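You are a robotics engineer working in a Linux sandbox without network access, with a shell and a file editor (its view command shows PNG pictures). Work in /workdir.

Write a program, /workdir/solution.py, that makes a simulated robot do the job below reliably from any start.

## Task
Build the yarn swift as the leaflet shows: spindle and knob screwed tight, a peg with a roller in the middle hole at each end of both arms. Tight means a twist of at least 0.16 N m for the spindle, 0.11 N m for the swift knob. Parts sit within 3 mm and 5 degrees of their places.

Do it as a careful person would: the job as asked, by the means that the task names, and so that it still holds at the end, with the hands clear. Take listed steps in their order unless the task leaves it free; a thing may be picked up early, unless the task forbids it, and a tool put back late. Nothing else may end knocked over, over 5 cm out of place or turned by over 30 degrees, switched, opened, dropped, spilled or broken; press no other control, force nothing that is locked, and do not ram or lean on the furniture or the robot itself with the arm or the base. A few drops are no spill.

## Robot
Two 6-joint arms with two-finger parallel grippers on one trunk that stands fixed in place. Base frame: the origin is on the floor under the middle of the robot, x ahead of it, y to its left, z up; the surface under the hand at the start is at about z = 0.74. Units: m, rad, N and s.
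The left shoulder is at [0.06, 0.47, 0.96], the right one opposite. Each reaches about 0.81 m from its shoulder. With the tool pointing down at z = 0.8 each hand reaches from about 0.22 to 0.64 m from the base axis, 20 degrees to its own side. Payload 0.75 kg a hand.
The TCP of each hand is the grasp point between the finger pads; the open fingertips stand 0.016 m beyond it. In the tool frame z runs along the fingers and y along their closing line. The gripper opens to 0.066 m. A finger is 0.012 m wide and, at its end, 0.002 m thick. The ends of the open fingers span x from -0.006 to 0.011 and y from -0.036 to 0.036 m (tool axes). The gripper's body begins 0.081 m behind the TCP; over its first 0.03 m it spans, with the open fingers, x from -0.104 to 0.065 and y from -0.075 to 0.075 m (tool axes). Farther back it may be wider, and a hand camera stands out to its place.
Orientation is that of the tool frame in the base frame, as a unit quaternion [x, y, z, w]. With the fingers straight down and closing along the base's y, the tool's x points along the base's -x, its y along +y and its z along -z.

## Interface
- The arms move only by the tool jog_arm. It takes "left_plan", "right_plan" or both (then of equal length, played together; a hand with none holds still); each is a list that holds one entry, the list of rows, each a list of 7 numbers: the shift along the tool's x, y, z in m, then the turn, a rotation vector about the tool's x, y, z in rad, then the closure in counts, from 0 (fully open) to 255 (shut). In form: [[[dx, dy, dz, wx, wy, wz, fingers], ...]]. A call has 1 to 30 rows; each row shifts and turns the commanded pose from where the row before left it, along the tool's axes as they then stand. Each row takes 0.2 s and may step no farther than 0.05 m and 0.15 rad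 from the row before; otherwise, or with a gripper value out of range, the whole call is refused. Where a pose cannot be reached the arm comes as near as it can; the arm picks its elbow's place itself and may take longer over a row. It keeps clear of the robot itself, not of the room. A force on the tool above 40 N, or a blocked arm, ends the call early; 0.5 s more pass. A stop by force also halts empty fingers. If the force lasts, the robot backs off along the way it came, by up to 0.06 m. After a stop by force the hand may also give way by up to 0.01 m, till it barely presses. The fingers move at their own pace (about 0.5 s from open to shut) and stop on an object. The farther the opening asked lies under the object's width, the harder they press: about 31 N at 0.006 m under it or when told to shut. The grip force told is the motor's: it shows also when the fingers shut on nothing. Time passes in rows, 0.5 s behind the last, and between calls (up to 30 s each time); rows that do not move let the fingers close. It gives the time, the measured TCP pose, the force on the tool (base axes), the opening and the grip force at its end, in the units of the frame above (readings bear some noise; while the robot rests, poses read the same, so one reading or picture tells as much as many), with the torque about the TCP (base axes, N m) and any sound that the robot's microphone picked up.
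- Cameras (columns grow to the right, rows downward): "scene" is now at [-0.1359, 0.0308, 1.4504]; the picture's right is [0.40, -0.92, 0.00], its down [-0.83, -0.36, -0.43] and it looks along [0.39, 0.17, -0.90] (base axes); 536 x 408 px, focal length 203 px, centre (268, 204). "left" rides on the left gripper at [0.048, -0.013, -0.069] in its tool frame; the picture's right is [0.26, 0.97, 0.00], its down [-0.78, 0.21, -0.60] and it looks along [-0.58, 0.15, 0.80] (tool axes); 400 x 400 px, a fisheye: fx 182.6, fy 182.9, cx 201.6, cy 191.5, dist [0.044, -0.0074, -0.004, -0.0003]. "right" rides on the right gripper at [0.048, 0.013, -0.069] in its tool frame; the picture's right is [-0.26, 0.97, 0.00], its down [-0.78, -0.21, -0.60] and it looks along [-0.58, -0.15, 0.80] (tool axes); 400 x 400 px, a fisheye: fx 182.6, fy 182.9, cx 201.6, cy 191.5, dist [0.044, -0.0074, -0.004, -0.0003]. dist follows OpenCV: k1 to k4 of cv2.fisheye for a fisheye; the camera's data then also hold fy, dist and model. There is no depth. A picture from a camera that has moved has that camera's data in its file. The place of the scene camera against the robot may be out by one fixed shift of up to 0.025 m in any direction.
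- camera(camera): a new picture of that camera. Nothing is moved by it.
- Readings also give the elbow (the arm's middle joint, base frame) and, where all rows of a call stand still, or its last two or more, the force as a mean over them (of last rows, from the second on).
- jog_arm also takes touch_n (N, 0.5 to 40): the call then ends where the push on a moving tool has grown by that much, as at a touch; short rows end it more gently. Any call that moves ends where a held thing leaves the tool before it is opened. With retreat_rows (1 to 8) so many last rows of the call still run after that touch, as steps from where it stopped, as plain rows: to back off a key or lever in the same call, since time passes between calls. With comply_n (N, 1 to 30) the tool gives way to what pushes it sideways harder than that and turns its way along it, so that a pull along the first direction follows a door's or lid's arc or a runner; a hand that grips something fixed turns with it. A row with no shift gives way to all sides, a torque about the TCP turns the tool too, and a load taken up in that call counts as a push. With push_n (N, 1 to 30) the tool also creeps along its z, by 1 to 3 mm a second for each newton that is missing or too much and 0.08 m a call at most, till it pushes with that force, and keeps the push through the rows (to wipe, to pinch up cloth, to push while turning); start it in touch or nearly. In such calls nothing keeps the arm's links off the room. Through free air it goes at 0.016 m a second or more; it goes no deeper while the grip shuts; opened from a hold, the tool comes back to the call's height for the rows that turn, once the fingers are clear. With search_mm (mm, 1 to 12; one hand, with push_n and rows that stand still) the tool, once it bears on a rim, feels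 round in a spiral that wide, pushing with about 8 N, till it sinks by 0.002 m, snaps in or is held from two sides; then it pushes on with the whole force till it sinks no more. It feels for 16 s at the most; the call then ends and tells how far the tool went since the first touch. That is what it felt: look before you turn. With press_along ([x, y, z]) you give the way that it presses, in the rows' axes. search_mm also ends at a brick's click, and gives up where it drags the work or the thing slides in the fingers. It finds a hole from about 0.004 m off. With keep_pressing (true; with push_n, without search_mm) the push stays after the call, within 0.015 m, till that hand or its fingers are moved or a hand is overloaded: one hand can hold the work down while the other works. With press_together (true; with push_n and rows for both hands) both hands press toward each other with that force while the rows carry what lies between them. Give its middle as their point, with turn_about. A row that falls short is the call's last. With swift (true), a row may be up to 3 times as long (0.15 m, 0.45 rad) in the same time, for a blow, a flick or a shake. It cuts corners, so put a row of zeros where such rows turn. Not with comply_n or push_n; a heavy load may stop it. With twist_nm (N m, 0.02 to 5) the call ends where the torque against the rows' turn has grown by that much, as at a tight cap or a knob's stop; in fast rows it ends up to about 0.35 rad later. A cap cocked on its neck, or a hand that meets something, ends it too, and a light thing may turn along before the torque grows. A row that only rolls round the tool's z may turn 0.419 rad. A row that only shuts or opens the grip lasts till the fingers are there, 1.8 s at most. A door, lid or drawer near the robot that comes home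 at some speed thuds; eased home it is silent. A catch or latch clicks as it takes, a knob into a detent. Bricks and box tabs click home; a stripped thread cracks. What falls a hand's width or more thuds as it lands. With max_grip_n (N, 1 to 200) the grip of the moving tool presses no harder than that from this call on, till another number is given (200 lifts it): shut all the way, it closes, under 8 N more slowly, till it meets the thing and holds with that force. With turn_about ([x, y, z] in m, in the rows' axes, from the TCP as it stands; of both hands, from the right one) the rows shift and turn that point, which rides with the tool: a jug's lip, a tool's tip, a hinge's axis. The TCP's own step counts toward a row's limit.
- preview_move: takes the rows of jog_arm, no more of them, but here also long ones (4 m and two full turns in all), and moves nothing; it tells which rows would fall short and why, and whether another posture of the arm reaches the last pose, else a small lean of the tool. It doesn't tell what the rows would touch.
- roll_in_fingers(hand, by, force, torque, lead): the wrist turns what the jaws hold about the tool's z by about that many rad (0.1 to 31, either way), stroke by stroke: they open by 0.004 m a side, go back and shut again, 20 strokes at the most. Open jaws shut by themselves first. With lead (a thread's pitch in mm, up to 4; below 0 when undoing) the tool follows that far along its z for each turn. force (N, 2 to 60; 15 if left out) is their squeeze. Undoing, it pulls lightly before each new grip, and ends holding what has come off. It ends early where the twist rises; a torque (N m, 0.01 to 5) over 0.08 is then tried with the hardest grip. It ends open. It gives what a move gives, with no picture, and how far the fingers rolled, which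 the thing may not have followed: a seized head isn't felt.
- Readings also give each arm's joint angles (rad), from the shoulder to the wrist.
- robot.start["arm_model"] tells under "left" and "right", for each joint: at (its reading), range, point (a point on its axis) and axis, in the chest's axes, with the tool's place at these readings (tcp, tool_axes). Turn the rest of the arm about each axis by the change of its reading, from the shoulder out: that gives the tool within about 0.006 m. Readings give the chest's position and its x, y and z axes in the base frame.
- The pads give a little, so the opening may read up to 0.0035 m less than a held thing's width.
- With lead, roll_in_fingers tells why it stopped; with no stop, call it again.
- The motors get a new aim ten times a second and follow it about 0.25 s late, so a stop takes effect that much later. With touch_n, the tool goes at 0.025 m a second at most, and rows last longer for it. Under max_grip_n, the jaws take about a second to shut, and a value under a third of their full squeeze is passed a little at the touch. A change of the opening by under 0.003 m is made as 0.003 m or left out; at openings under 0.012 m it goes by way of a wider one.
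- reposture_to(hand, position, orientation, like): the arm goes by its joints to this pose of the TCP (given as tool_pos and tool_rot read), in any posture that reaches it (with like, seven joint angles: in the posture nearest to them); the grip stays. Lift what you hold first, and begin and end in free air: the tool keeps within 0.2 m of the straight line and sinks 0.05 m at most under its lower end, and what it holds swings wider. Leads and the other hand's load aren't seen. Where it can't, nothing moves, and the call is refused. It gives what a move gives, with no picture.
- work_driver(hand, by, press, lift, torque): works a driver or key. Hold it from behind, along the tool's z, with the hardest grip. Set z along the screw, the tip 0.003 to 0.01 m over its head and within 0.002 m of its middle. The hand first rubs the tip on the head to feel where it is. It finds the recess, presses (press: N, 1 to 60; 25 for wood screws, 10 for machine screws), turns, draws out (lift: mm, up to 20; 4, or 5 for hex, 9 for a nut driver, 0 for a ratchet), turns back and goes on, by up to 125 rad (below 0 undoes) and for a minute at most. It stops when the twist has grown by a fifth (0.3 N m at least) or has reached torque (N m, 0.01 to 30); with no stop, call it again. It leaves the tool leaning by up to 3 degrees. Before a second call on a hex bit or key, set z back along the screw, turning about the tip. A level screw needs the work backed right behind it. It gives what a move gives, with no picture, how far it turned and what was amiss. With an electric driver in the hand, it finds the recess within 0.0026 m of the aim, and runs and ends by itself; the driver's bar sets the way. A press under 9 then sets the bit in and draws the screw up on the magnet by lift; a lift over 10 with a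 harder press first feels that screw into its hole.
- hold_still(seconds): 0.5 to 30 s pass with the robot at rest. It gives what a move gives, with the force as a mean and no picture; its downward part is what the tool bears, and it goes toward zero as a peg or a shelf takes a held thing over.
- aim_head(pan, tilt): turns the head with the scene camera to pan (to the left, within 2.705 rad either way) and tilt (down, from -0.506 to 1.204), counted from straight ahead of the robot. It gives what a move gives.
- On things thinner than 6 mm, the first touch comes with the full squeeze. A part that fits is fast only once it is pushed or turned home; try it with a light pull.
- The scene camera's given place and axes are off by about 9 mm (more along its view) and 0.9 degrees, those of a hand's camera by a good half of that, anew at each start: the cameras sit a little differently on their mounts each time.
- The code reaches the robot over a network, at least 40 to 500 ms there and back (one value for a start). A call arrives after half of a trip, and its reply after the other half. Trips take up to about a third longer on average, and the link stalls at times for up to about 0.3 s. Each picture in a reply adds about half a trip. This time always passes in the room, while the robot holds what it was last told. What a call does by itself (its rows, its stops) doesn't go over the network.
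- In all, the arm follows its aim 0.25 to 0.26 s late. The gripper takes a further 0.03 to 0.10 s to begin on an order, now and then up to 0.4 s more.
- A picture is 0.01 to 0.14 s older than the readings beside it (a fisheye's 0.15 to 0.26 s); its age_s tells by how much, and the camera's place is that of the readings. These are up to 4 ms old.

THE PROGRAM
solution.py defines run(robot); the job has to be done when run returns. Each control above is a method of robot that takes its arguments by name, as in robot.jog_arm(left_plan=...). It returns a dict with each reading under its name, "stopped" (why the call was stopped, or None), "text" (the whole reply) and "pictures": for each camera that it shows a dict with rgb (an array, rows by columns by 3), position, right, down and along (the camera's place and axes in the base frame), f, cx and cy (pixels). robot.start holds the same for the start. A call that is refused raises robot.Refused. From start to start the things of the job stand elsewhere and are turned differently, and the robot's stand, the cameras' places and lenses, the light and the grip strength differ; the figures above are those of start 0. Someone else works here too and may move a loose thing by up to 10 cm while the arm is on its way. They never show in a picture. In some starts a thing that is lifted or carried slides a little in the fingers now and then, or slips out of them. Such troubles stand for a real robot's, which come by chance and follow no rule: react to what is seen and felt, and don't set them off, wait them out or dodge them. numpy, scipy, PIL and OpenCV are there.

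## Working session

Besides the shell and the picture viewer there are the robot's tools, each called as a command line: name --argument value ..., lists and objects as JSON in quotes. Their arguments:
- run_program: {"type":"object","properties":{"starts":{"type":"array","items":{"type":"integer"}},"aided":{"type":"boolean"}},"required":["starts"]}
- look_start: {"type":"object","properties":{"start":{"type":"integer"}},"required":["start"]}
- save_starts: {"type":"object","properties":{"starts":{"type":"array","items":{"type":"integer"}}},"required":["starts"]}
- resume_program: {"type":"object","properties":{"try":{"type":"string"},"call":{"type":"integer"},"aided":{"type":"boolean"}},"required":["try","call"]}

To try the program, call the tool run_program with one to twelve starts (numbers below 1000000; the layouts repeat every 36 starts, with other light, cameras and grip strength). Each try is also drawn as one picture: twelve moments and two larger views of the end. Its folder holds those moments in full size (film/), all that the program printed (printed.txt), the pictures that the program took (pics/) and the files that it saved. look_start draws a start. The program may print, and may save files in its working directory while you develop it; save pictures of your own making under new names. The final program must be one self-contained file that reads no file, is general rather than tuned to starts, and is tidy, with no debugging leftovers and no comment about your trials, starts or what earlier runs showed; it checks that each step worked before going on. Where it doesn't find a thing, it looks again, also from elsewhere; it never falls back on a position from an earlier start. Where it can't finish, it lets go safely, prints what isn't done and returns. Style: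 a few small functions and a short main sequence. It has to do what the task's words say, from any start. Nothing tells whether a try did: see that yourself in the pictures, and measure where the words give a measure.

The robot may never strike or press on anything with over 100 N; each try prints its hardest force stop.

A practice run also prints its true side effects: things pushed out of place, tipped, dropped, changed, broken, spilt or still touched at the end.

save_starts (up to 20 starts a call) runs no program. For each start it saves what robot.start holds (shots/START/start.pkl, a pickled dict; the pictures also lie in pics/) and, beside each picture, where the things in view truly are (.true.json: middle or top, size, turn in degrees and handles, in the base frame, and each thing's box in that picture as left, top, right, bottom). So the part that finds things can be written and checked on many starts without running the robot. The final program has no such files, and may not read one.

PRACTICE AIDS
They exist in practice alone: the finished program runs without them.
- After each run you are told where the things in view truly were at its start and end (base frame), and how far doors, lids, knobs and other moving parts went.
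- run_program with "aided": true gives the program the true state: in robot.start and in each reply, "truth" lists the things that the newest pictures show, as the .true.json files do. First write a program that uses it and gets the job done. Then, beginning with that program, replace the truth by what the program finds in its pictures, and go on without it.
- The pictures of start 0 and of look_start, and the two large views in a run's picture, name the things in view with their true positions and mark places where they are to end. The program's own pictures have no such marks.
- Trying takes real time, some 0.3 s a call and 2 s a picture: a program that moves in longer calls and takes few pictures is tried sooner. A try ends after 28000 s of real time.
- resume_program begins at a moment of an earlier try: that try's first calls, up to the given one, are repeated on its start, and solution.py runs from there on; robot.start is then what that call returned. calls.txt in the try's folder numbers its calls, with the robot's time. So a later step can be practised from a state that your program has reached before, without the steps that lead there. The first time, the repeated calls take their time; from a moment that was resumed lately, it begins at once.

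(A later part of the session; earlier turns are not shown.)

run_program --starts '[5023,5032,1008,1009,1010,1011,1012,1013,1014,1015]' --aided true

```text
start 5023: the program ran to its end; ended at 231 s after 103 calls; force stops 0; side effects: none; picture: runs/064_start5023/film.png
truly, at the start (base frame, m): swift base middle [0.556, 0.12, 0.75], turned -22.0 degrees; cross foot middle [0.56, 0.32, 0.75], turned -150.0 degrees; riser sleeve middle [0.583, 0.018, 0.75], turned -46.0 degrees; thrust washer middle [0.352, -0.086, 0.744], turned 166.0 degrees; pale arm middle [0.618, 0.49, 0.75], turned -5.0 degrees; red arm middle [0.571, 0.581, 0.75], turned -12.0 degrees; top washer middle [0.562, -0.363, 0.744], turned -108.0 degrees; wooden peg middle [0.568, -0.129, 0.786], turned -93.0 degrees; yarn roller middle [0.293, -0.016, 0.765], turned -77.0 degrees; wooden peg middle [0.565, -0.174, 0.786], turned -93.0 degrees; yarn roller middle [0.442, -0.112, 0.765], turned -86.0 degrees; wooden peg middle [0.563, -0.219, 0.786], turned -93.0 degrees; yarn roller middle [0.349, -0.175, 0.765], turned -84.0 degrees; wooden peg middle [0.56, -0.264, 0.786], turned -93.0 degrees; yarn roller middle [0.447, -0.207, 0.765], turned 113.0 degrees; spindle middle [0.498, -0.086, 0.751], turned -14.0 degrees
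truly, at the end (base frame, m): swift base middle [0.425, 0.138, 0.75], turned -132.0 degrees; cross foot middle [0.426, 0.138, 0.75], turned -42.0 degrees; riser sleeve middle [0.583, 0.018, 0.75], turned -46.0 degrees; thrust washer middle [0.352, -0.086, 0.744], turned 166.0 degrees; pale arm middle [0.618, 0.49, 0.75], turned -5.0 degrees; red arm middle [0.571, 0.581, 0.75], turned -12.0 degrees; top washer middle [0.562, -0.363, 0.744], turned -108.0 degrees; wooden peg middle [0.568, -0.129, 0.786], turned -93.0 degrees; yarn roller middle [0.293, -0.016, 0.765], turned -77.0 degrees; wooden peg middle [0.565, -0.174, 0.786], turned -93.0 degrees; yarn roller middle [0.442, -0.112, 0.765], turned -86.0 degrees; wooden peg middle [0.563, -0.219, 0.786], turned -93.0 degrees; yarn roller middle [0.349, -0.175, 0.765], turned -84.0 degrees; wooden peg middle [0.56, -0.264, 0.786], turned -93.0 degrees; yarn roller middle [0.447, -0.207, 0.765], turned 113.0 degrees; spindle middle [0.498, -0.086, 0.751], turned -14.0 degrees

start 5032: the program ran to its end; ended at 392 s after 191 calls; force stops 0; side effects: none; picture: runs/064_start5032/film.png
truly, at the start (base frame, m): swift base middle [0.352, 0.26, 0.75], turned -80.0 degrees; cross foot middle [0.493, 0.245, 0.75], turned -76.0 degrees; riser sleeve middle [0.307, -0.226, 0.75], turned -90.0 degrees; thrust washer middle [0.241, 0.128, 0.744], turned 44.0 degrees; pale arm middle [0.454, 0.571, 0.75], turned 1.0 degrees; red arm middle [0.478, 0.685, 0.75], turned -20.0 degrees; top washer middle [0.316, -0.162, 0.744], turned 112.0 degrees; wooden peg middle [0.516, -0.028, 0.786], turned -93.0 degrees; yarn roller middle [0.33, 0.052, 0.765], turned -104.0 degrees; wooden peg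 middle [0.514, -0.073, 0.786], turned -93.0 degrees; yarn roller middle [0.431, 0.084, 0.765], turned -107.0 degrees; wooden peg middle [0.511, -0.118, 0.786], turned -93.0 degrees; yarn roller middle [0.338, -0.067, 0.765], turned -72.0 degrees; wooden peg middle [0.508, -0.163, 0.786], turned -93.0 degrees; yarn roller middle [0.411, -0.198, 0.765], turned -116.0 degrees; spindle middle [0.399, -0.003, 0.751], turned 155.0 degrees
truly, at the end (base frame, m): swift base middle [0.388, 0.178, 0.75], turned -109.0 degrees; cross foot middle [0.388, 0.178, 0.75], turned 161.0 degrees; riser sleeve middle [0.307, -0.226, 0.75], turned -90.0 degrees; thrust washer middle [0.241, 0.128, 0.744], turned 44.0 degrees; pale arm middle [0.454, 0.571, 0.75], turned 1.0 degrees; red arm middle [0.478, 0.685, 0.75], turned -20.0 degrees; top washer middle [0.316, -0.162, 0.744], turned 112.0 degrees; wooden peg middle [0.516, -0.028, 0.786], turned -93.0 degrees; yarn roller middle [0.407, 0.473, 0.765], turned -45.0 degrees; wooden peg middle [0.514, -0.073, 0.786], turned -93.0 degrees; yarn roller middle [0.431, 0.084, 0.765], turned -107.0 degrees; wooden peg middle [0.511, -0.118, 0.786], turned -93.0 degrees; yarn roller middle [0.338, -0.067, 0.765], turned -72.0 degrees; wooden peg middle [0.508, -0.163, 0.786], turned -93.0 degrees; yarn roller middle [0.411, -0.198, 0.765], turned -116.0 degrees; spindle middle [0.388, 0.178, 0.799], turned -165.0 degrees

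start 1008: the program ran to its end; ended at 553 s after 252 calls; force stops 0; side effects: none; picture: runs/064_start1008/film.png
truly, at the start (base frame, m): swift base middle [0.488, 0.389, 0.75], turned 161.0 degrees; cross foot middle [0.429, 0.539, 0.75], turned -8.0 degrees; riser sleeve middle [0.276, 0.362, 0.75], turned -16.0 degrees; thrust washer middle [0.237, 0.238, 0.744], turned -136.0 degrees; pale arm middle [0.457, 0.647, 0.75], turned -5.0 degrees; red arm middle [0.419, 0.777, 0.75], turned 171.0 degrees; top washer middle [0.506, 0.222, 0.744], turned 160.0 degrees; wooden peg middle [0.562, -0.016, 0.786], turned -105.0 degrees; yarn roller middle [0.253, 0.155, 0.765], turned -132.0 degrees; wooden peg middle [0.55, -0.06, 0.786], turned -105.0 degrees; yarn roller middle [0.266, 0.085, 0.765], turned -78.0 degrees; wooden peg middle [0.538, -0.103, 0.786], turned -105.0 degrees; yarn roller middle [0.268, -0.064, 0.765], turned -75.0 degrees; wooden peg middle [0.526, -0.147, 0.786], turned -105.0 degrees; yarn roller middle [0.306, -0.125, 0.765], turned 14.0 degrees; spindle middle [0.455, 0.046, 0.751], turned -1.0 degrees
truly, at the end (base frame, m): swift base middle [0.389, 0.394, 0.75], turned 161.0 degrees; cross foot middle [0.429, 0.539, 0.75], turned -8.0 degrees; riser sleeve middle [0.276, 0.362, 0.75], turned -16.0 degrees; thrust washer middle [0.237, 0.238, 0.744], turned -136.0 degrees; pale arm middle [0.457, 0.647, 0.75], turned -5.0 degrees; red arm middle [0.419, 0.777, 0.75], turned 171.0 degrees; top washer middle [0.506, 0.222, 0.744], turned 160.0 degrees; wooden peg middle [0.562, -0.016, 0.786], turned -105.0 degrees; yarn roller middle [0.253, 0.155, 0.765], turned -132.0 degrees; wooden peg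 middle [0.55, -0.06, 0.786], turned -105.0 degrees; yarn roller middle [0.266, 0.085, 0.765], turned -78.0 degrees; wooden peg middle [0.538, -0.103, 0.786], turned -105.0 degrees; yarn roller middle [0.268, -0.064, 0.765], turned -75.0 degrees; wooden peg middle [0.526, -0.147, 0.786], turned -105.0 degrees; yarn roller middle [0.306, -0.125, 0.765], turned 14.0 degrees; spindle middle [0.455, 0.046, 0.751], turned -1.0 degrees

start 1009: the program ran to its end; ended at 252 s after 136 calls; force stops 0; side effects: none; picture: runs/064_start1009/film.png
truly, at the start (base frame, m): swift base middle [0.378, 0.127, 0.75], turned -2.0 degrees; cross foot middle [0.529, 0.287, 0.75], turned 62.0 degrees; riser sleeve middle [0.421, -0.24, 0.75], turned -114.0 degrees; thrust washer middle [0.545, 0.031, 0.744], turned -179.0 degrees; pale arm middle [0.518, 0.518, 0.75], turned 2.0 degrees; red arm middle [0.455, 0.593, 0.75], turned -3.0 degrees; top washer middle [0.323, -0.176, 0.744], turned 158.0 degrees; wooden peg middle [0.565, -0.145, 0.786], turned -85.0 degrees; yarn roller middle [0.401, 0.004, 0.765], turned -3.0 degrees; wooden peg middle [0.569, -0.19, 0.786], turned -85.0 degrees; yarn roller middle [0.474, -0.016, 0.765], turned 18.0 degrees; wooden peg middle [0.573, -0.235, 0.786], turned -85.0 degrees; yarn roller middle [0.281, -0.121, 0.765], turned -85.0 degrees; wooden peg middle [0.577, -0.28, 0.786], turned -85.0 degrees; yarn roller middle [0.492, -0.111, 0.765], turned -73.0 degrees; spindle middle [0.556, 0.039, 0.753], turned 168.0 degrees
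truly, at the end (base frame, m): swift base middle [0.378, 0.127, 0.75], turned -2.0 degrees; cross foot middle [0.48, 0.345, 0.75], turned 62.0 degrees; riser sleeve middle [0.421, -0.24, 0.75], turned -114.0 degrees; thrust washer middle [0.545, 0.031, 0.744], turned -179.0 degrees; pale arm middle [0.518, 0.518, 0.75], turned 2.0 degrees; red arm middle [0.455, 0.593, 0.75], turned -3.0 degrees; top washer middle [0.323, -0.176, 0.744], turned 158.0 degrees; wooden peg middle [0.565, -0.145, 0.786], turned -85.0 degrees; yarn roller middle [0.401, 0.004, 0.765], turned -3.0 degrees; wooden peg middle [0.569, -0.19, 0.786], turned -85.0 degrees; yarn roller middle [0.474, -0.016, 0.765], turned 18.0 degrees; wooden peg middle [0.573, -0.235, 0.786], turned -85.0 degrees; yarn roller middle [0.281, -0.121, 0.765], turned -85.0 degrees; wooden peg middle [0.577, -0.28, 0.786], turned -85.0 degrees; yarn roller middle [0.492, -0.111, 0.765], turned -73.0 degrees; spindle middle [0.556, 0.039, 0.753], turned 168.0 degrees

start 1010: the program ran to its end; ended at 408 s after 165 calls; force stops 0; side effects: none; picture: runs/064_start1010/film.png
truly, at the start (base frame, m): swift base middle [0.307, 0.097, 0.75], turned 77.0 degrees; cross foot middle [0.404, 0.408, 0.75], turned 25.0 degrees; riser sleeve middle [0.5, 0.238, 0.75], turned 156.0 degrees; thrust washer middle [0.338, -0.202, 0.744], turned 155.0 degrees; pale arm middle [0.49, 0.575, 0.75], turned 1.0 degrees; red arm middle [0.518, 0.694, 0.75], turned 20.0 degrees; wooden peg middle [0.534, -0.084, 0.786], turned -89.0 degrees; yarn roller middle [0.395, -0.016, 0.765], turned 64.0 degrees; wooden peg middle [0.535, -0.129, 0.786], turned -89.0 degrees; yarn roller middle [0.319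, -0.1, 0.765], turned -75.0 degrees; wooden peg middle [0.535, -0.174, 0.786], turned -89.0 degrees; yarn roller middle [0.459, -0.104, 0.765], turned -75.0 degrees; wooden peg middle [0.536, -0.219, 0.786], turned -89.0 degrees; yarn roller middle [0.422, -0.243, 0.765], turned -57.0 degrees; spindle middle [0.497, 0.067, 0.751], turned 62.0 degrees; swift knob middle [0.238, -0.257, 0.75], turned -99.0 degrees
truly, at the end (base frame, m): swift base middle [0.307, 0.097, 0.75], turned 77.0 degrees; cross foot middle [0.404, 0.408, 0.75], turned 25.0 degrees; riser sleeve middle [0.5, 0.238, 0.75], turned 156.0 degrees; thrust washer middle [0.338, -0.202, 0.744], turned 155.0 degrees; pale arm middle [0.421, 0.537, 0.75], turned -179.0 degrees; red arm middle [0.518, 0.694, 0.75], turned 20.0 degrees; wooden peg middle [0.534, -0.084, 0.786], turned -89.0 degrees; yarn roller middle [0.395, -0.016, 0.765], turned 64.0 degrees; wooden peg middle [0.535, -0.129, 0.786], turned -89.0 degrees; yarn roller middle [0.319, -0.1, 0.765], turned -75.0 degrees; wooden peg middle [0.535, -0.174, 0.786], turned -89.0 degrees; yarn roller middle [0.459, -0.104, 0.765], turned -75.0 degrees; wooden peg middle [0.536, -0.219, 0.786], turned -89.0 degrees; yarn roller middle [0.422, -0.243, 0.765], turned -57.0 degrees; spindle middle [0.497, 0.067, 0.751], turned 62.0 degrees; swift knob middle [0.238, -0.257, 0.75], turned -99.0 degrees
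FAILED can't multiply sequence by non-int of type 'numpy.bool'

start 1011: the program ran to its end; ended at 243 s after 133 calls; force stops 0; side effects: none; picture: runs/064_start1011/film.png
truly, at the start (base frame, m): swift base middle [0.278, 0.27, 0.75], turned 77.0 degrees; cross foot middle [0.481, 0.277, 0.75], turned 65.0 degrees; riser sleeve middle [0.339, -0.23, 0.75], turned 134.0 degrees; thrust washer middle [0.381, -0.307, 0.744], turned 164.0 degrees; pale arm middle [0.428, 0.495, 0.75], turned 9.0 degrees; red arm middle [0.394, 0.664, 0.75], turned 8.0 degrees; top washer middle [0.418, -0.24, 0.744], turned 38.0 degrees; wooden peg middle [0.505, -0.009, 0.786], turned -83.0 degrees; yarn roller middle [0.4, 0.098, 0.765], turned -104.0 degrees; wooden peg middle [0.51, -0.053, 0.786], turned -83.0 degrees; yarn roller middle [0.34, -0.038, 0.765], turned -105.0 degrees; wooden peg middle [0.515, -0.098, 0.786], turned -83.0 degrees; yarn roller middle [0.372, -0.107, 0.765], turned -66.0 degrees; wooden peg middle [0.52, -0.143, 0.786], turned -83.0 degrees; yarn roller middle [0.312, -0.116, 0.765], turned -79.0 degrees; spindle middle [0.417, -0.006, 0.751], turned 162.0 degrees
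truly, at the end (base frame, m): swift base middle [0.278, 0.27, 0.75], turned 77.0 degrees; cross foot middle [0.481, 0.277, 0.75], turned 65.0 degrees; riser sleeve middle [0.339, -0.23, 0.75], turned 134.0 degrees; thrust washer middle [0.381, -0.307, 0.744], turned 164.0 degrees; pale arm middle [0.428, 0.495, 0.75], turned 9.0 degrees; red arm middle [0.531, 0.449, 0.75], turned 9.0 degrees; top washer middle [0.418, -0.24, 0.744], turned 38.0 degrees; wooden peg middle [0.505, -0.009, 0.786], turned -83.0 degrees; yarn roller middle [0.4, 0.098, 0.765], turned -104.0 degrees; wooden peg middle [0.51, -0.053, 0.786], turned -83.0 degrees; yarn roller middle [0.34, -0.038, 0.765], turned -105.0 degrees; wooden peg middle [0.515, -0.098, 0.786], turned -83.0 degrees; yarn roller middle [0.372, -0.107, 0.765], turned -66.0 degrees; wooden peg middle [0.52, -0.143, 0.786], turned -83.0 degrees; yarn roller middle [0.312, -0.116, 0.765], turned -79.0 degrees; spindle middle [0.417, -0.006, 0.751], turned 162.0 degrees

start 1012: the program ran to its end; ended at 454 s after 212 calls; force stops 0; side effects: none; picture: runs/064_start1012/film.png
truly, at the start (base frame, m): swift base middle [0.51, 0.313, 0.75], turned -119.0 degrees; cross foot middle [0.333, 0.541, 0.75], turned -176.0 degrees; riser sleeve middle [0.358, 0.385, 0.75], turned -13.0 degrees; thrust washer middle [0.34, 0.268, 0.744], turned 106.0 degrees; pale arm middle [0.401, 0.681, 0.75], turned 9.0 degrees; red arm middle [0.358, 0.84, 0.75], turned 163.0 degrees; top washer middle [0.283, -0.146, 0.744], turned 71.0 degrees; wooden peg middle [0.485, 0.063, 0.786], turned -81.0 degrees; yarn roller middle [0.301, 0.103, 0.765], turned -101.0 degrees; wooden peg middle [0.492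, 0.018, 0.786], turned -81.0 degrees; yarn roller middle [0.394, 0.158, 0.765], turned -99.0 degrees; wooden peg middle [0.499, -0.026, 0.786], turned -81.0 degrees; yarn roller middle [0.324, -0.01, 0.765], turned -68.0 degrees; wooden peg middle [0.506, -0.07, 0.786], turned -81.0 degrees; yarn roller middle [0.407, -0.05, 0.765], turned -113.0 degrees; spindle middle [0.612, 0.119, 0.751], turned -68.0 degrees
truly, at the end (base frame, m): swift base middle [0.522, 0.386, 0.75], turned -119.0 degrees; cross foot middle [0.333, 0.541, 0.75], turned -176.0 degrees; riser sleeve middle [0.358, 0.385, 0.75], turned -13.0 degrees; thrust washer middle [0.34, 0.268, 0.744], turned 106.0 degrees; pale arm middle [0.401, 0.681, 0.75], turned 9.0 degrees; red arm middle [0.358, 0.84, 0.75], turned 163.0 degrees; top washer middle [0.283, -0.146, 0.744], turned 71.0 degrees; wooden peg middle [0.485, 0.063, 0.786], turned -81.0 degrees; yarn roller middle [0.301, 0.103, 0.765], turned -101.0 degrees; wooden peg middle [0.492, 0.018, 0.786], turned -81.0 degrees; yarn roller middle [0.394, 0.158, 0.765], turned -99.0 degrees; wooden peg middle [0.499, -0.026, 0.786], turned -81.0 degrees; yarn roller middle [0.324, -0.01, 0.765], turned -68.0 degrees; wooden peg middle [0.506, -0.07, 0.786], turned -81.0 degrees; yarn roller middle [0.407, -0.05, 0.765], turned -113.0 degrees; spindle middle [0.6, 0.113, 0.751], turned -144.0 degrees

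start 1013: the program ran to its end; ended at 266 s after 150 calls; force stops 0; side effects: none; picture: runs/064_start1013/film.png
truly, at the start (base frame, m): swift base middle [0.334, 0.255, 0.75], turned 39.0 degrees; cross foot middle [0.384, 0.443, 0.75], turned 158.0 degrees; riser sleeve middle [0.564, 0.302, 0.75], turned 31.0 degrees; thrust washer middle [0.46, -0.082, 0.744], turned 82.0 degrees; pale arm middle [0.364, 0.578, 0.75], turned 11.0 degrees; red arm middle [0.324, 0.782, 0.75], turned 37.0 degrees; top washer middle [0.326, -0.169, 0.744], turned -114.0 degrees; wooden peg middle [0.57, 0.008, 0.786], turned -84.0 degrees; yarn roller middle [0.435, 0.083, 0.765], turned -66.0 degrees; wooden peg middle [0.575, -0.036, 0.786], turned -84.0 degrees; yarn roller middle [0.247, 0.071, 0.765], turned -97.0 degrees; wooden peg middle [0.579, -0.081, 0.786], turned -84.0 degrees; yarn roller middle [0.241, -0.071, 0.765], turned -101.0 degrees; wooden peg middle [0.584, -0.126, 0.786], turned -84.0 degrees; yarn roller middle [0.367, -0.086, 0.765], turned -53.0 degrees; spindle middle [0.605, 0.061, 0.751], turned -30.0 degrees
truly, at the end (base frame, m): swift base middle [0.334, 0.255, 0.75], turned 39.0 degrees; cross foot middle [0.41, 0.402, 0.75], turned 159.0 degrees; riser sleeve middle [0.564, 0.302, 0.75], turned 31.0 degrees; thrust washer middle [0.46, -0.082, 0.744], turned 82.0 degrees; pale arm middle [0.364, 0.578, 0.75], turned 11.0 degrees; red arm middle [0.324, 0.782, 0.75], turned 37.0 degrees; top washer middle [0.326, -0.169, 0.744], turned -114.0 degrees; wooden peg middle [0.57, 0.008, 0.786], turned -84.0 degrees; yarn roller middle [0.435, 0.083, 0.765], turned -66.0 degrees; wooden peg middle [0.575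, -0.036, 0.786], turned -84.0 degrees; yarn roller middle [0.247, 0.071, 0.765], turned -97.0 degrees; wooden peg middle [0.579, -0.081, 0.786], turned -84.0 degrees; yarn roller middle [0.241, -0.071, 0.765], turned -101.0 degrees; wooden peg middle [0.584, -0.126, 0.786], turned -84.0 degrees; yarn roller middle [0.367, -0.086, 0.765], turned -53.0 degrees; spindle middle [0.605, 0.061, 0.751], turned -30.0 degrees

start 1014: the program ran to its end; ended at 335 s after 171 calls; force stops 0; side effects: none; picture: runs/064_start1014/film.png
truly, at the start (base frame, m): swift base middle [0.451, 0.187, 0.75], turned 179.0 degrees; cross foot middle [0.4, 0.39, 0.75], turned 159.0 degrees; riser sleeve middle [0.26, 0.1, 0.75], turned -47.0 degrees; thrust washer middle [0.386, 0.257, 0.744], turned -148.0 degrees; pale arm middle [0.417, 0.596, 0.75], turned 2.0 degrees; red arm middle [0.356, 0.738, 0.75], turned 0.0 degrees; top washer middle [0.375, -0.252, 0.744], turned -104.0 degrees; wooden peg middle [0.495, -0.016, 0.786], turned -54.0 degrees; yarn roller middle [0.227, 0.001, 0.765], turned -3.0 degrees; wooden peg middle [0.521, -0.052, 0.786], turned -54.0 degrees; yarn roller middle [0.35, 0.012, 0.765], turned -100.0 degrees; wooden peg middle [0.547, -0.089, 0.786], turned -54.0 degrees; yarn roller middle [0.318, -0.057, 0.765], turned -51.0 degrees; wooden peg middle [0.573, -0.125, 0.786], turned -54.0 degrees; yarn roller middle [0.238, -0.089, 0.765], turned -90.0 degrees; spindle middle [0.503, 0.054, 0.751], turned 34.0 degrees
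truly, at the end (base frame, m): swift base middle [0.451, 0.187, 0.75], turned 179.0 degrees; cross foot middle [0.4, 0.39, 0.75], turned 159.0 degrees; riser sleeve middle [0.26, 0.1, 0.75], turned -47.0 degrees; thrust washer middle [0.386, 0.257, 0.744], turned -148.0 degrees; pale arm middle [0.409, 0.666, 0.75], turned 1.0 degrees; red arm middle [0.356, 0.738, 0.75], turned 0.0 degrees; top washer middle [0.375, -0.252, 0.744], turned -104.0 degrees; wooden peg middle [0.495, -0.016, 0.786], turned -54.0 degrees; yarn roller middle [0.227, 0.001, 0.765], turned -3.0 degrees; wooden peg middle [0.521, -0.052, 0.786], turned -54.0 degrees; yarn roller middle [0.35, 0.012, 0.765], turned -100.0 degrees; wooden peg middle [0.547, -0.089, 0.786], turned -54.0 degrees; yarn roller middle [0.318, -0.057, 0.765], turned -51.0 degrees; wooden peg middle [0.573, -0.125, 0.786], turned -54.0 degrees; yarn roller middle [0.238, -0.089, 0.765], turned -90.0 degrees; spindle middle [0.503, 0.054, 0.751], turned 34.0 degrees

start 1015: the program ran to its end; ended at 411 s after 200 calls; force stops 0; side effects: none; picture: runs/064_start1015/film.png
truly, at the start (base frame, m): swift base middle [0.579, 0.231, 0.75], turned -177.0 degrees; cross foot middle [0.561, 0.431, 0.75], turned -166.0 degrees; riser sleeve middle [0.294, -0.087, 0.75], turned 81.0 degrees; thrust washer middle [0.396, -0.009, 0.744], turned 87.0 degrees; pale arm middle [0.601, 0.584, 0.75], turned -5.0 degrees; red arm middle [0.543, 0.684, 0.75], turned -5.0 degrees; top washer middle [0.462, 0.03, 0.744], turned -128.0 degrees; wooden peg middle [0.549, -0.075, 0.786], turned -109.0 degrees; yarn roller middle [0.536, 0.133, 0.765], turned -127.0 degrees; wooden peg middle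 [0.533, -0.117, 0.786], turned -109.0 degrees; yarn roller middle [0.571, 0.05, 0.765], turned -63.0 degrees; wooden peg middle [0.518, -0.16, 0.786], turned -109.0 degrees; yarn roller middle [0.433, -0.096, 0.765], turned -88.0 degrees; wooden peg middle [0.503, -0.202, 0.786], turned -109.0 degrees; yarn roller middle [0.355, -0.106, 0.765], turned -64.0 degrees; spindle middle [0.564, -0.033, 0.796], turned -109.0 degrees
truly, at the end (base frame, m): swift base middle [0.579, 0.231, 0.75], turned -177.0 degrees; cross foot middle [0.561, 0.431, 0.75], turned -166.0 degrees; riser sleeve middle [0.294, -0.087, 0.75], turned 81.0 degrees; thrust washer middle [0.396, -0.009, 0.744], turned 87.0 degrees; pale arm middle [0.601, 0.584, 0.75], turned -5.0 degrees; red arm middle [0.364, 0.245, 0.754], turned 90.0 degrees; top washer middle [0.462, 0.03, 0.744], turned -128.0 degrees; wooden peg middle [0.549, -0.075, 0.786], turned -109.0 degrees; yarn roller middle [0.536, 0.133, 0.765], turned -127.0 degrees; wooden peg middle [0.533, -0.117, 0.786], turned -109.0 degrees; yarn roller middle [0.571, 0.05, 0.765], turned -63.0 degrees; wooden peg middle [0.518, -0.16, 0.786], turned -109.0 degrees; yarn roller middle [0.433, -0.096, 0.765], turned -88.0 degrees; wooden peg middle [0.503, -0.202, 0.786], turned -109.0 degrees; yarn roller middle [0.355, -0.106, 0.765], turned -64.0 degrees; spindle middle [0.564, -0.033, 0.796], turned -109.0 degrees
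FAILED too much trouble
```

```bash
cd /workdir; for s in 1008 1009 1010 1011 1012 1013 1014 1015; do echo == $s; grep -E "LETGO|TROUBLE|NOTCH|FLIPPED|RECOVERED|route" runs/064_start$s/log.txt | sed -E 's/(swift base|cross foot|pale arm|red arm) //' | cut -c1-110; done; grep -A14 FAILED runs/064_start1010/log.txt; grep -E "route spindle|TROUBLE" runs/064_start5032/log.txt
```

```text
== 1008
[91 249] route 18.349 stop 55 left pitch 180.0 width 28.0
[117 306] LETGO -0.613 0.008 [428. 433. 754.] [([0.419, 0.434, 0.754], -180.0, 90)]
[117 306] route 10.866 stop 31 left pitch 0.0 width 20.0
[141 351] LETGO 0.76 1.0 [391. 393. 750.] [([0.378, 0.39, 0.75], 135.0, 180)]
[141 351] route 0.012 stop 0 left pitch 0.0 width 28.0
[165 391] LETGO 1.0 1.0 [368. 469. 750.] [([0.356, 0.466, 0.75], 161.0, 180)]
[166 391] FLIPPED [([0.356, 0.466, 0.75], 161.0, 180)]
[169 398] route 0.004 stop 0 left pitch 0.0 width 28.0
[173 406] NOTCH 1.0 -25.724
[173 406] TROUBLE the lies another way
[174 410] route 18.353 stop 55 left pitch 180.0 width 28.0
[177 422] NOTCH -1.0 34.395
[198 459] LETGO -0.613 -0.001 [427. 435. 754.] [([0.415, 0.433, 0.754], 180.0, 90)]
[198 459] route 10.866 stop 31 left pitch 0.0 width 20.0
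[202 471] NOTCH -0.002 41.367
[223 506] LETGO 0.76 1.0 [377. 391. 750.] [([0.363, 0.387, 0.75], 135.0, 0)]
[223 506] route 0.009 stop 0 left pitch 0.0 width 28.0
[227 513] NOTCH 1.0 24.355
[248 546] LETGO 1.0 1.0 [402. 399. 750.] [([0.389, 0.394, 0.75], 161.0, 0)]
[249 546] RECOVERED [([0.389, 0.394, 0.75], 161.0, 0)]
== 1009
[51 128] route 18.449 stop 55 left pitch 180.0 width 28.0
[76 177] LETGO -0.613 0.0 [453. 422. 754.] [([0.446, 0.451, 0.75], 0.0, 0)]
[76 177] TROUBLE the is not where it was thought to be
[80 184] route 0.053 stop 0 left pitch 0.0 width 28.0
[104 216] LETGO 1.0 1.0 [404. 338. 750.] [([0.4, 0.344, 0.75], 62.0, 0)]
[105 216] FLIPPED [([0.4, 0.344, 0.75], 62.0, 0)]
[108 220] route 0.1 stop 0 left pitch 0.0 width 28.0
[112 224] NOTCH 1.0 29.891
[132 247] LETGO 1.0 1.0 [484. 338. 750.] [([0.48, 0.345, 0.75], 62.0, 0)]
[133 247] RECOVERED [([0.48, 0.345, 0.75], 62.0, 0)]
== 1010
[45 117] route 19.167 stop 59 left pitch 180.0 width 28.0
[72 177] LETGO -0.613 0.011 [349. 489. 754.] [([0.348, 0.492, 0.754], -135.0, 90)]
[72 177] route 11.657 stop 35 left pitch 0.0 width 20.0
[97 226] LETGO 0.76 1.0 [357. 483. 750.] [([0.351, 0.49, 0.75], -135.0, 180)]
[97 226] route 0.013 stop 0 left pitch 0.0 width 28.0
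[120 260] LETGO 1.0 1.0 [427. 530. 750.] [([0.421, 0.537, 0.75], -179.0, 180)]
[121 260] FLIPPED [([0.421, 0.537, 0.75], -179.0, 180)]
== 1011
[45 113] route 18.323 stop 23 left pitch 180.0 width 28.0
[71 160] LETGO -0.613 0.025 [391. 663. 754.] [([0.37, 0.685, 0.75], 46.0, 0)]
[71 160] route 10.841 stop 14 left pitch 0.0 width 20.0
[74 171] TROUBLE the is not where it was thought to be
[78 176] route 0.001 stop 0 left pitch 0.0 width 28.0
[101 206] LETGO 1.0 1.0 [428. 564. 750.] [([0.424, 0.567, 0.75], 8.0, 0)]
[102 206] FLIPPED [([0.424, 0.567, 0.75], 8.0, 0)]
[105 211] route 0.001 stop 0 left pitch 0.0 width 28.0
[109 214] NOTCH 1.0 35.979
[129 239] LETGO 1.0 1.0 [533. 444. 750.] [([0.531, 0.449, 0.75], 9.0, 0)]
[130 239] RECOVERED [([0.531, 0.449, 0.75], 9.0, 0)]
== 1012
[45 126] route 18.521 stop 55 left pitch 180.0 width 28.0
[71 186] LETGO -0.613 0.009 [428. 446. 754.] [([0.428, 0.451, 0.754], -180.0, 90)]
[71 186] route 10.966 stop 33 left pitch 0.0 width 20.0
[95 229] LETGO 0.76 1.0 [428. 452. 750.] [([0.428, 0.458, 0.755], -179.0, 157)]
[95 229] route 0.031 stop 0 left pitch 0.0 width 28.0
[119 267] LETGO 1.0 1.0 [497. 480. 750.] [([0.497, 0.48, 0.75], -119.0, 180)]
[120 267] FLIPPED [([0.497, 0.48, 0.75], -119.0, 180)]
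[123 274] route 0.075 stop 0 left pitch 0.0 width 28.0
[127 281] NOTCH 1.0 -18.885
[127 281] TROUBLE the lies another way
[128 285] route 18.507 stop 55 left pitch 180.0 width 28.0
[131 296] NOTCH -1.0 38.885
[153 341] LETGO -0.613 -0.002 [428. 446. 754.] [([0.428, 0.445, 0.754], 0.0, 90)]
[157 352] route 10.982 stop 38 left pitch 0.0 width 20.0
[161 363] NOTCH -0.0 38.235
[182 399] LETGO 0.76 1.0 [458. 392. 750.] [([0.461, 0.394, 0.75], 135.0, 0)]
[182 399] route 0.052 stop 0 left pitch 0.0 width 28.0
[187 412] NOTCH 1.0 18.643
[208 446] LETGO 1.0 1.0 [520. 385. 750.] [([0.522, 0.386, 0.75], -119.0, 0)]
[209 446] RECOVERED [([0.522, 0.386, 0.75], -119.0, 0)]
== 1013
[46 118] route 18.661 stop 66 left pitch 180.0 width 28.0
[71 166] LETGO -0.613 -0.003 [424. 440. 754.] [([0.423, 0.441, 0.754], 135.0, 90)]
[71 166] route 11.204 stop 38 left pitch 0.0 width 20.0
[94 199] LETGO 0.76 1.0 [418. 433. 750.] [([0.423, 0.44, 0.75], 135.0, 180)]
[94 199] route 0.017 stop 0 left pitch 0.0 width 28.0
[118 227] LETGO 1.0 1.0 [439. 457. 750.] [([0.443, 0.463, 0.75], 159.0, 180)]
[119 227] FLIPPED [([0.443, 0.463, 0.75], 159.0, 180)]
[122 232] route 0.004 stop 0 left pitch 0.0 width 28.0
[126 238] NOTCH 1.0 4.868
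[146 262] LETGO 1.0 1.0 [405. 396. 750.] [([0.41, 0.402, 0.75], 159.0, 180)]
[147 262] RECOVERED [([0.41, 0.402, 0.75], 159.0, 180)]
== 1014
[83 204] route 18.355 stop 54 left pitch 180.0 width 28.0
[108 252] LETGO -0.613 0.093 [419. 595. 755.] [([0.424, 0.616, 0.75], 1.0, 0)]
[108 252] route 10.881 stop 35 left pitch 0.0 width 20.0
[111 262] TROUBLE the is not where it was thought to be
[115 267] route 0.005 stop 0 left pitch 0.0 width 28.0
[139 299] LETGO 1.0 1.0 [428. 588. 750.] [([0.422, 0.593, 0.75], 1.0, 0)]
[140 299] FLIPPED [([0.422, 0.593, 0.75], 1.0, 0)]
[143 304] route 0.007 stop 0 left pitch 0.0 width 28.0
[147 307] NOTCH 1.0 22.077
[167 331] LETGO 1.0 1.0 [416. 661. 750.] [([0.409, 0.666, 0.75], 1.0, 0)]
[168 331] RECOVERED [([0.409, 0.666, 0.75], 1.0, 0)]
== 1015
[87 217] route 19.115 stop 33 left pitch 180.0 width 28.0
[112 259] LETGO -0.613 0.006 [468. 753. 754.] [([0.48, 0.742, 0.754], 44.0, 90)]
[112 259] route 11.544 stop 31 left pitch 0.0 width 20.0
[136 298] LETGO 0.76 1.0 [360. 361. 750.] [([0.375, 0.352, 0.75], -90.0, 180)]
[136 298] route 0.042 stop 0 left pitch 0.0 width 28.0
[159 328] LETGO 1.0 1.0 [520. 541. 750.] [([0.537, 0.529, 0.75], -5.0, 180)]
[160 328] FLIPPED [([0.537, 0.529, 0.75], -5.0, 180)]
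[168 354] route 0.002 stop 0 left pitch 0.0 width 28.0
[173 364] NOTCH 1.0 -29.576
[173 364] TROUBLE the lies another way
[174 366] route 20.469 stop 59 left pitch 180.0 width 28.0
[177 375] NOTCH -1.0 32.451
[198 410] LETGO -0.613 0.0 [348. 253. 754.] [([0.364, 0.245, 0.754], 90.0, 90)]
[198 410] TROUBLE the hand fell short of its aim
[199 410] TROUBLE the hand fell short of its aim
[200 411] TROUBLE the hand fell short of its aim
[165 408] FAILED e 1692, in persist
    if attempt():
       ~~~~~~~^^
  File "solution.py", line 1760, in attempt
    find_missing(world)
    ~~~~~~~~~~~~^^^^^^^
  File "solution.py", line 1336, in find_missing
    look_from(world, *np.add(post, shift), needed)
    ~~~~~~~~~^^^^^^^^^^^^^^^^^^^^^^^^^^^^^^^^^^^^^
  File "solution.py", line 1321, in look_from
    spot_missing(view, world, needed)
    ~~~~~~~~~~~~^^^^^^^^^^^^^^^^^^^^^
  File "solution.py", line 1227, in spot_missing
    spot(view, part, needed)
    ~~~~^^^^^^^^^^^^^^^^^^^^
[131 266] route spindle 5.506 stop 28 left pitch 90.0 width 28.0
[155 314] route spindle 3.741 stop 0 left pitch -55.0 width 28.0
```

```bash
cd /workdir; sed -n 1,110p src/e_arm.py; grep -n "def regain_aim" -A14 src/e_arm.py | head -0; H=40 W=260 dev/l 64 1015 190 202 'SEEN|wobble'; H=24 W=200 dev/l 64 1010 121 135 'wobble|VOTES'; grep -nE "\] \* |\* (part\.|not |\(part)" src/*.py | cut -c1-170
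```

```text
# ---------------------------------------------------------------- the arms

LOWEST = np.array([-3.0, -1.78, .36, -1.9, .12, -2.95])
HIGHEST = np.array([3.0, 1.20, 2.75, 1.9, 2.15, 2.95])
LAG = np.array([4.5, 0, 7, 3, 3, 5]) * 1e-3  # rad by which friction keeps each joint short of its aim
LIFT_LAG = np.array([0, .024, 0, 0, 0, 0])  # and so much more for each metre of reach
RUN_UP = np.array([24, 40, 30, 24, 26, 32]) * 1e-3  # rad that bring each joint to a steady slide
STIFFNESS = np.array([170, 200, 220, 30, 80, 30])  # N m / rad
WOBBLE = spread(1.2, 1.2, .8, .25, .25, .6)  # the part of the tool's error that changes from pose to pose
WIDE, EMPTY = .066, .004


def shoulder(side):
    return np.array([.06, .47 * side, .96])


def forward(side, joints):
    """The tool's pose, and its step for a turn of each joint."""
    links = ((0, 0, 0), (.0595, 0, .3), (0, 0, .3), (0, 0, 0), (0, 0, 0), (0, 0, .1998))
    T, axes, pivots = frame(shoulder(side)), [], []
    for angle, axis, link in zip(np.moveaxis(joints, -1, 0), (-side * Z, Y, Y, -side * Z, Y, -side * Z), links):
        T = T @ turned(axis, angle)
        axes.append(T[..., :3, :3] @ axis)
        pivots.append(T[..., :3, 3])
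        T = T @ frame(link)
    return T, np.moveaxis(np.concatenate([np.cross(axes, T[..., :3, 3] - np.array(pivots)), axes], -1), 0, -1)


def backward(side, T, elbow=0.):
    """The joint angles for a pose of the tool, drawn in as far as it takes to keep the elbow bent by so much."""
    x, y, z = np.moveaxis(T[..., :3, 3] - .1998 * T[..., :3, 2] - shoulder(side), -1, 0)
    upper, crook = np.hypot(.0595, .3), np.arctan2(.0595, .3)
    bend = np.arccos(np.clip((x * x + y * y + z * z - upper ** 2 - .09) / (.6 * upper), -1, 1)).clip(elbow - crook)
    swing = np.arctan2(y, x)
    lean = np.arctan2(np.hypot(x, y), z) - np.arctan2(.3 * np.sin(bend), upper + .3 * np.cos(bend))
    M = np.moveaxis(turned(Y, -lean - bend) @ turned(Z, -swing) @ T, (-2, -1), (0, 1))
    return np.stack([-side * swing, lean - crook, bend + crook, -side * np.arctan2(M[1, 2], M[0, 2]),
                     np.arccos(np.clip(M[2, 2], -1, 1)), -side * np.arctan2(M[2, 1], -M[2, 0])], -1)


def leeway(joints):
    """How far the nearest joint is from its limit."""
    return np.minimum(joints - LOWEST, HIGHEST - joints).min(-1)


class Arm(Node):
    """One arm with its camera. Its pose is the true one: the reading plus the estimated errors.

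    These are the wobble (6), the joints' offsets (6) and sag (3), and the shoulder's shift (3).
    """

    def __init__(self, world, robot, name):
        super().__init__(world, None, np.zeros(18), np.r_[WOBBLE, .02, .015, .015, .05, .03, .03, [.02] * 3, [.005] * 3])
        self.robot, self.name, self.side = robot, name, 1 if name == "left" else -1
        self.take_in(robot.start)
        self.aim, self.closure, self.push, self.looked_at = self.reading, 0, 0, self.joints
        self.aim_known, self.sag, self.lead = False, np.array([0, -.007, -.011, 0, 0, 0]), np.zeros(6)
        picture = robot.start["pictures"][name]
        axes = Rotation.from_matrix(np.array([picture[key] for key in ("right", "down", "along")]).T).as_matrix()
        mount = inv(self.reading) @ frame(picture["position"], axes)
        self.camera = Node(world, self, mount, spread(4, 4, 5, .3, .3, .3))
        self.table_colour = np.array([130., 148, 162])
        world.arms.append(self)

    def errors(self, joints):
        steps = forward(self.side, joints)[1]
        same = np.broadcast_to(np.eye(6), steps.shape)
        return np.concatenate([same, steps, (steps * steps[..., 2:3, :])[..., [1, 2, 4]], same[..., :3]], -1)

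    @property
    def load(self):
        return next((part for part in self.world.parts if part.parent is self), None)

    @property
    def other(self):
        return next(arm for arm in self.world.arms if arm is not self)

    @property
    def pose(self):
        return nudge(self.reading, self.effect @ self.local)

    def corrected(self, local, step):
        return local + step

    def lever(self):
        lever = np.zeros((6, len(self.world.cov)))
        lever[:, self.block] = about(self.pose[:3, 3]) @ self.effect
        return lever

    def pose_at(self, joints):
        return nudge(forward(self.side, joints)[0], self.errors(joints) @ self.local)

    def joints_for(self, pose, elbow=0.):
        """The joint readings at which the tool truly has this pose, whether or not the joints go so far."""
        joints = backward(self.side, pose, elbow)
        for _ in range(2):
            joints = backward(self.side, nudge(pose, -self.errors(joints) @ self.local), elbow)
        return joints

    def take_in(self, reply):
        turn = Rotation.from_quat(reply[self.name + "_tool_rot"]).as_matrix()
        self.reading = frame(reply[self.name + "_tool_pos"], turn)
        self.joints = backward(self.side, self.reading)
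        self.effect = self.errors(self.joints)
        self.opening = reply[self.name + "_grip_width"]
        self.force, self.twist = np.array(reply[self.name + "_contact_force"]), reply[self.name + "_ft_torque"][2]
        return reply

    def send(self, aims):
        """Commands these poses, a row each, and keeps track of where the robot is aiming."""
[190 401] approach [-2.4 -1.5 0.7 -1.2 0.4 -0.2]
[191 401] SEEN base:166/0.94 foot:15/1.00 pale:26/0.91 red:221/0.85 roller:75/0.90
[191 401] LINE UP [-2.1 6.7 -8.4] [-1.5 0.4 -0.4]
[192 403] sink 0 2.048 [0.3 0.3 0. -0.3 0.2 0.3] [-1.6 1.2 0.8]
[193 404] sink 0 1.128 [1.8 -0.8 -0.1 -0.2 -0.4 0.5] [-1.7 1. 4.3]
[197 410] CALL jog_arm {} None left hand out of reach, approached as far as the arm can: row 5 (row 5: the arm would meet the robot's body; short by 0.009 m and 0.0 rad)
[198 410] LETGO red arm -0.613 0.0 [348. 253. 754.] [([0.364, 0.245, 0.754], 90.0, 90)]
[198 410] TROUBLE the hand fell short of its aim
[199 410] CALL jog_arm {} None left hand out of reach, approached as far as the arm can: row 1 (row 1: the arm would meet the robot's body; short by 0.015 m and 0.017 rad)
[199 410] TROUBLE the hand fell short of its aim
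[200 411] CALL jog_arm {} None left hand out of reach, approached as far as the arm can: row 1 (row 1: the arm would meet the robot's body; short by 0.014 m and 0.017 rad)
[200 411] TROUBLE the hand fell short of its aim
[200 411] FAILED too much trouble
[121 260] FLIPPED pale arm [([0.421, 0.537, 0.75], -179.0, 180)]
[121 260] MISSING ['pale arm']
[124 264] SEEN foot:211/0.94 pale:235/0.21 red:359/0.97
[124 264] VOTES [50, 173] swift base
[124 264] VOTES [135, 136] pale arm
[124 264] MISSING ['pale arm']
[126 272] SEEN foot:184/0.94 pale:633/0.36 red:375/0.95
[126 272] VOTES [50, 191] swift base
[126 272] VOTES [135, 163] pale arm
[126 272] MISSING ['pale arm']
[128 282] SEEN base:178/0.97 foot:120/0.96 pale:138/0.36 red:70/0.86 spindle:13/0.59 sleeve:16/0.83 thrust:63/0.99 washer:45/0.98 roller:106/0.91 block:176/1.00 peg:21/1.00 roller:102/0.95 peg:20/1.00
[128 282] VOTES [78, 200] swift base
[128 282] VOTES [135, 170] pale arm
[128 282] MISSING ['pale arm']
[130 289] SEEN spindle:28/0.67 sleeve:33/0.81 washer:43/0.97 peg:11/1.00 block:253/0.92 peg:10/1.00 peg:10/1.00 peg:24/1.00 roller:60/0.82
[130 289] VOTES [78, 200] swift base
[130 289] VOTES [135, 170] pale arm
[130 289] MISSING ['pale arm']
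[132 295] SEEN base:120/0.96 foot:90/0.92 pale:73/0.72 red:78/0.91 spindle:16/0.99 sleeve:14/0.97 thrust:41/0.91 washer:13/1.00 knob:15/1.00 roller:78/0.92 block:159/0.97 roller:84/0.89 roller:109/0.8
[132 295] VOTES [91, 203] swift base
[132 295] VOTES [135, 174] pale arm
[132 295] MISSING ['pale arm']
[134 302] SEEN base:76/0.94 thrust:63/1.00 washer:9/0.74 knob:47/1.00 peg:22/0.99 block:150/1.00 peg:20/1.00 roller:92/0.94 peg:22/0.96 roller:101/0.85 peg:22/1.00 roller:87/0.92
[134 302] VOTES [91, 203] swift base
src/b_parts.py:28:                long += [length > 90 * MM] * n
src/c_vision.py:23:        return self.middle + self.focal * p[..., :2] * scale[..., None]
src/c_vision.py:81:                out, hit = norm(start + reach[..., None] * along[some] - solid.ends[:, None], axis=2) < solid.radius + .1 * MM
src/c_vision.py:92:    from_hand = norm(eye + depth[:, None] * rays - view.camera.parent.pose[:3, 3], axis=1)
src/c_vision.py:125:    edges["normal"] = unit(tangent[:, ::-1] * [-1, 1])
src/c_vision.py:128:    across = edges["pixel"] + np.array([0, .9, -.9, 2.3, -2.3])[:, None, None] * edges["normal"]
src/c_vision.py:159:    profile = view.sample(pixels + offsets[:, None, None] * edges["normal"])
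src/c_vision.py:162:    good = good[1:-1] * (here >= before) * (here > after)
src/c_vision.py:166:    return pixels + (offsets[best[0]] + fine)[:, None] * edges["normal"], good[best] * (good[best] > .2)
src/c_vision.py:198:    weight = edges["weight"] * edges["sure"] * ~edges["crease"]
src/c_vision.py:199:    sorts = [edges["long"], ~edges["long"], edges["shiny"] & body.missing & (not body.parent)] * (not body.built_in)
src/d_filter.py:102:        self.parts = [Part(self, kind) for kind in [*SHAPES, *[PEG, ROLLER] * 3]]
src/d_filter.py:137:            weight = good * edges["weight"] * edges["sure"] / (1 + (miss / slack) ** 2) / .8 ** 2
src/e_arm.py:53:        super().__init__(world, None, np.zeros(18), np.r_[WOBBLE, .02, .015, .015, .05, .03, .03, [.02] * 3, [.005] * 3])
src/e_arm.py:175:        self.local, self.looked_at = self.local * np.r_[[kept] * 6, [1] * 12], self.joints
src/e_arm.py:179:        hands = [Fixture(arm, fingers(arm.opening) + knuckles(arm.opening) + [PALM] * (arm is not self)) for arm in self.world.arms]
src/f_plan.py:206:    onward = np.r_[0, [NEVER] * (len(ends) - 1)]
src/g_find.py:26:        corners = (apply(pose, solid.corners)[:, :2] * .95 / STRIDE + half).round().astype(np.int32)
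src/g_find.py:36:    looks = view.looks(colour) + [.6 * colour] * (part.kind == SPINDLE and part.handled)
src/g_find.py:45:        top = apply(resting(part, np.zeros(2), 0., lying), part.solids[0].corners)[:, 2].max() - lying % 2 * part.high[1]
src/g_find.py:102:    points = np.vstack([points, np.linspace(points, points[::-1], 6).reshape(-1, 3)[::7] * (part.kind in (SPINDLE, PEG))])
src/g_find.py:125:    for pose in poses * part.handled:
src/g_find.py:136:    world, merit = part.world, needed - .15 * (part.kind in OBLONG)
src/g_find.py:163:    for part in sorted(world.parts, key=lambda part: -np.prod(part.high - part.low) * (part.kind not in LOOKALIKES)):
src/h_skills.py:122:        arm.run(arm.joints_for(np.array([tool] * 3)), 4 if self.parent and not roller else 1)
src/h_skills.py:230:    return frame(np.multiply.outer(height, unit(Z - across[2] * across))) @ tool
src/h_skills.py:341:        arm.line(frame(-.028 * part.pose[:3, 2]) @ arm.pose, .003)
src/h_skills.py:435:    aside = .03 * part.pose[:3, 0] if part.kind in BARS else (.009 if part.kind in (THRUST, WASHER) else -.4 * part.high[1]) * way
src/h_skills.py:437:    tools = np.vstack(top @ turned(Y, np.arange(-30, 41, 10)[:, None] * DEG) @ turned(Z, np.arange(8) * np.pi / 4) @ DOWN @ frame(-TIP))
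src/h_skills.py:496:            goals[:] = [seat if stop is None else Seat(None, stop)] * 3
src/i_work.py:84:        self.parent.local = frame(self.miss(arm.load)[:3] * (1, 1, 0)) @ self.parent.local
src/i_work.py:103:        leans = frame(R=rot(np.c_[np.cos(turns), np.sin(turns), 0 * turns] * np.sin(turns / 3)[:, None] * wiggle * DEG))
```

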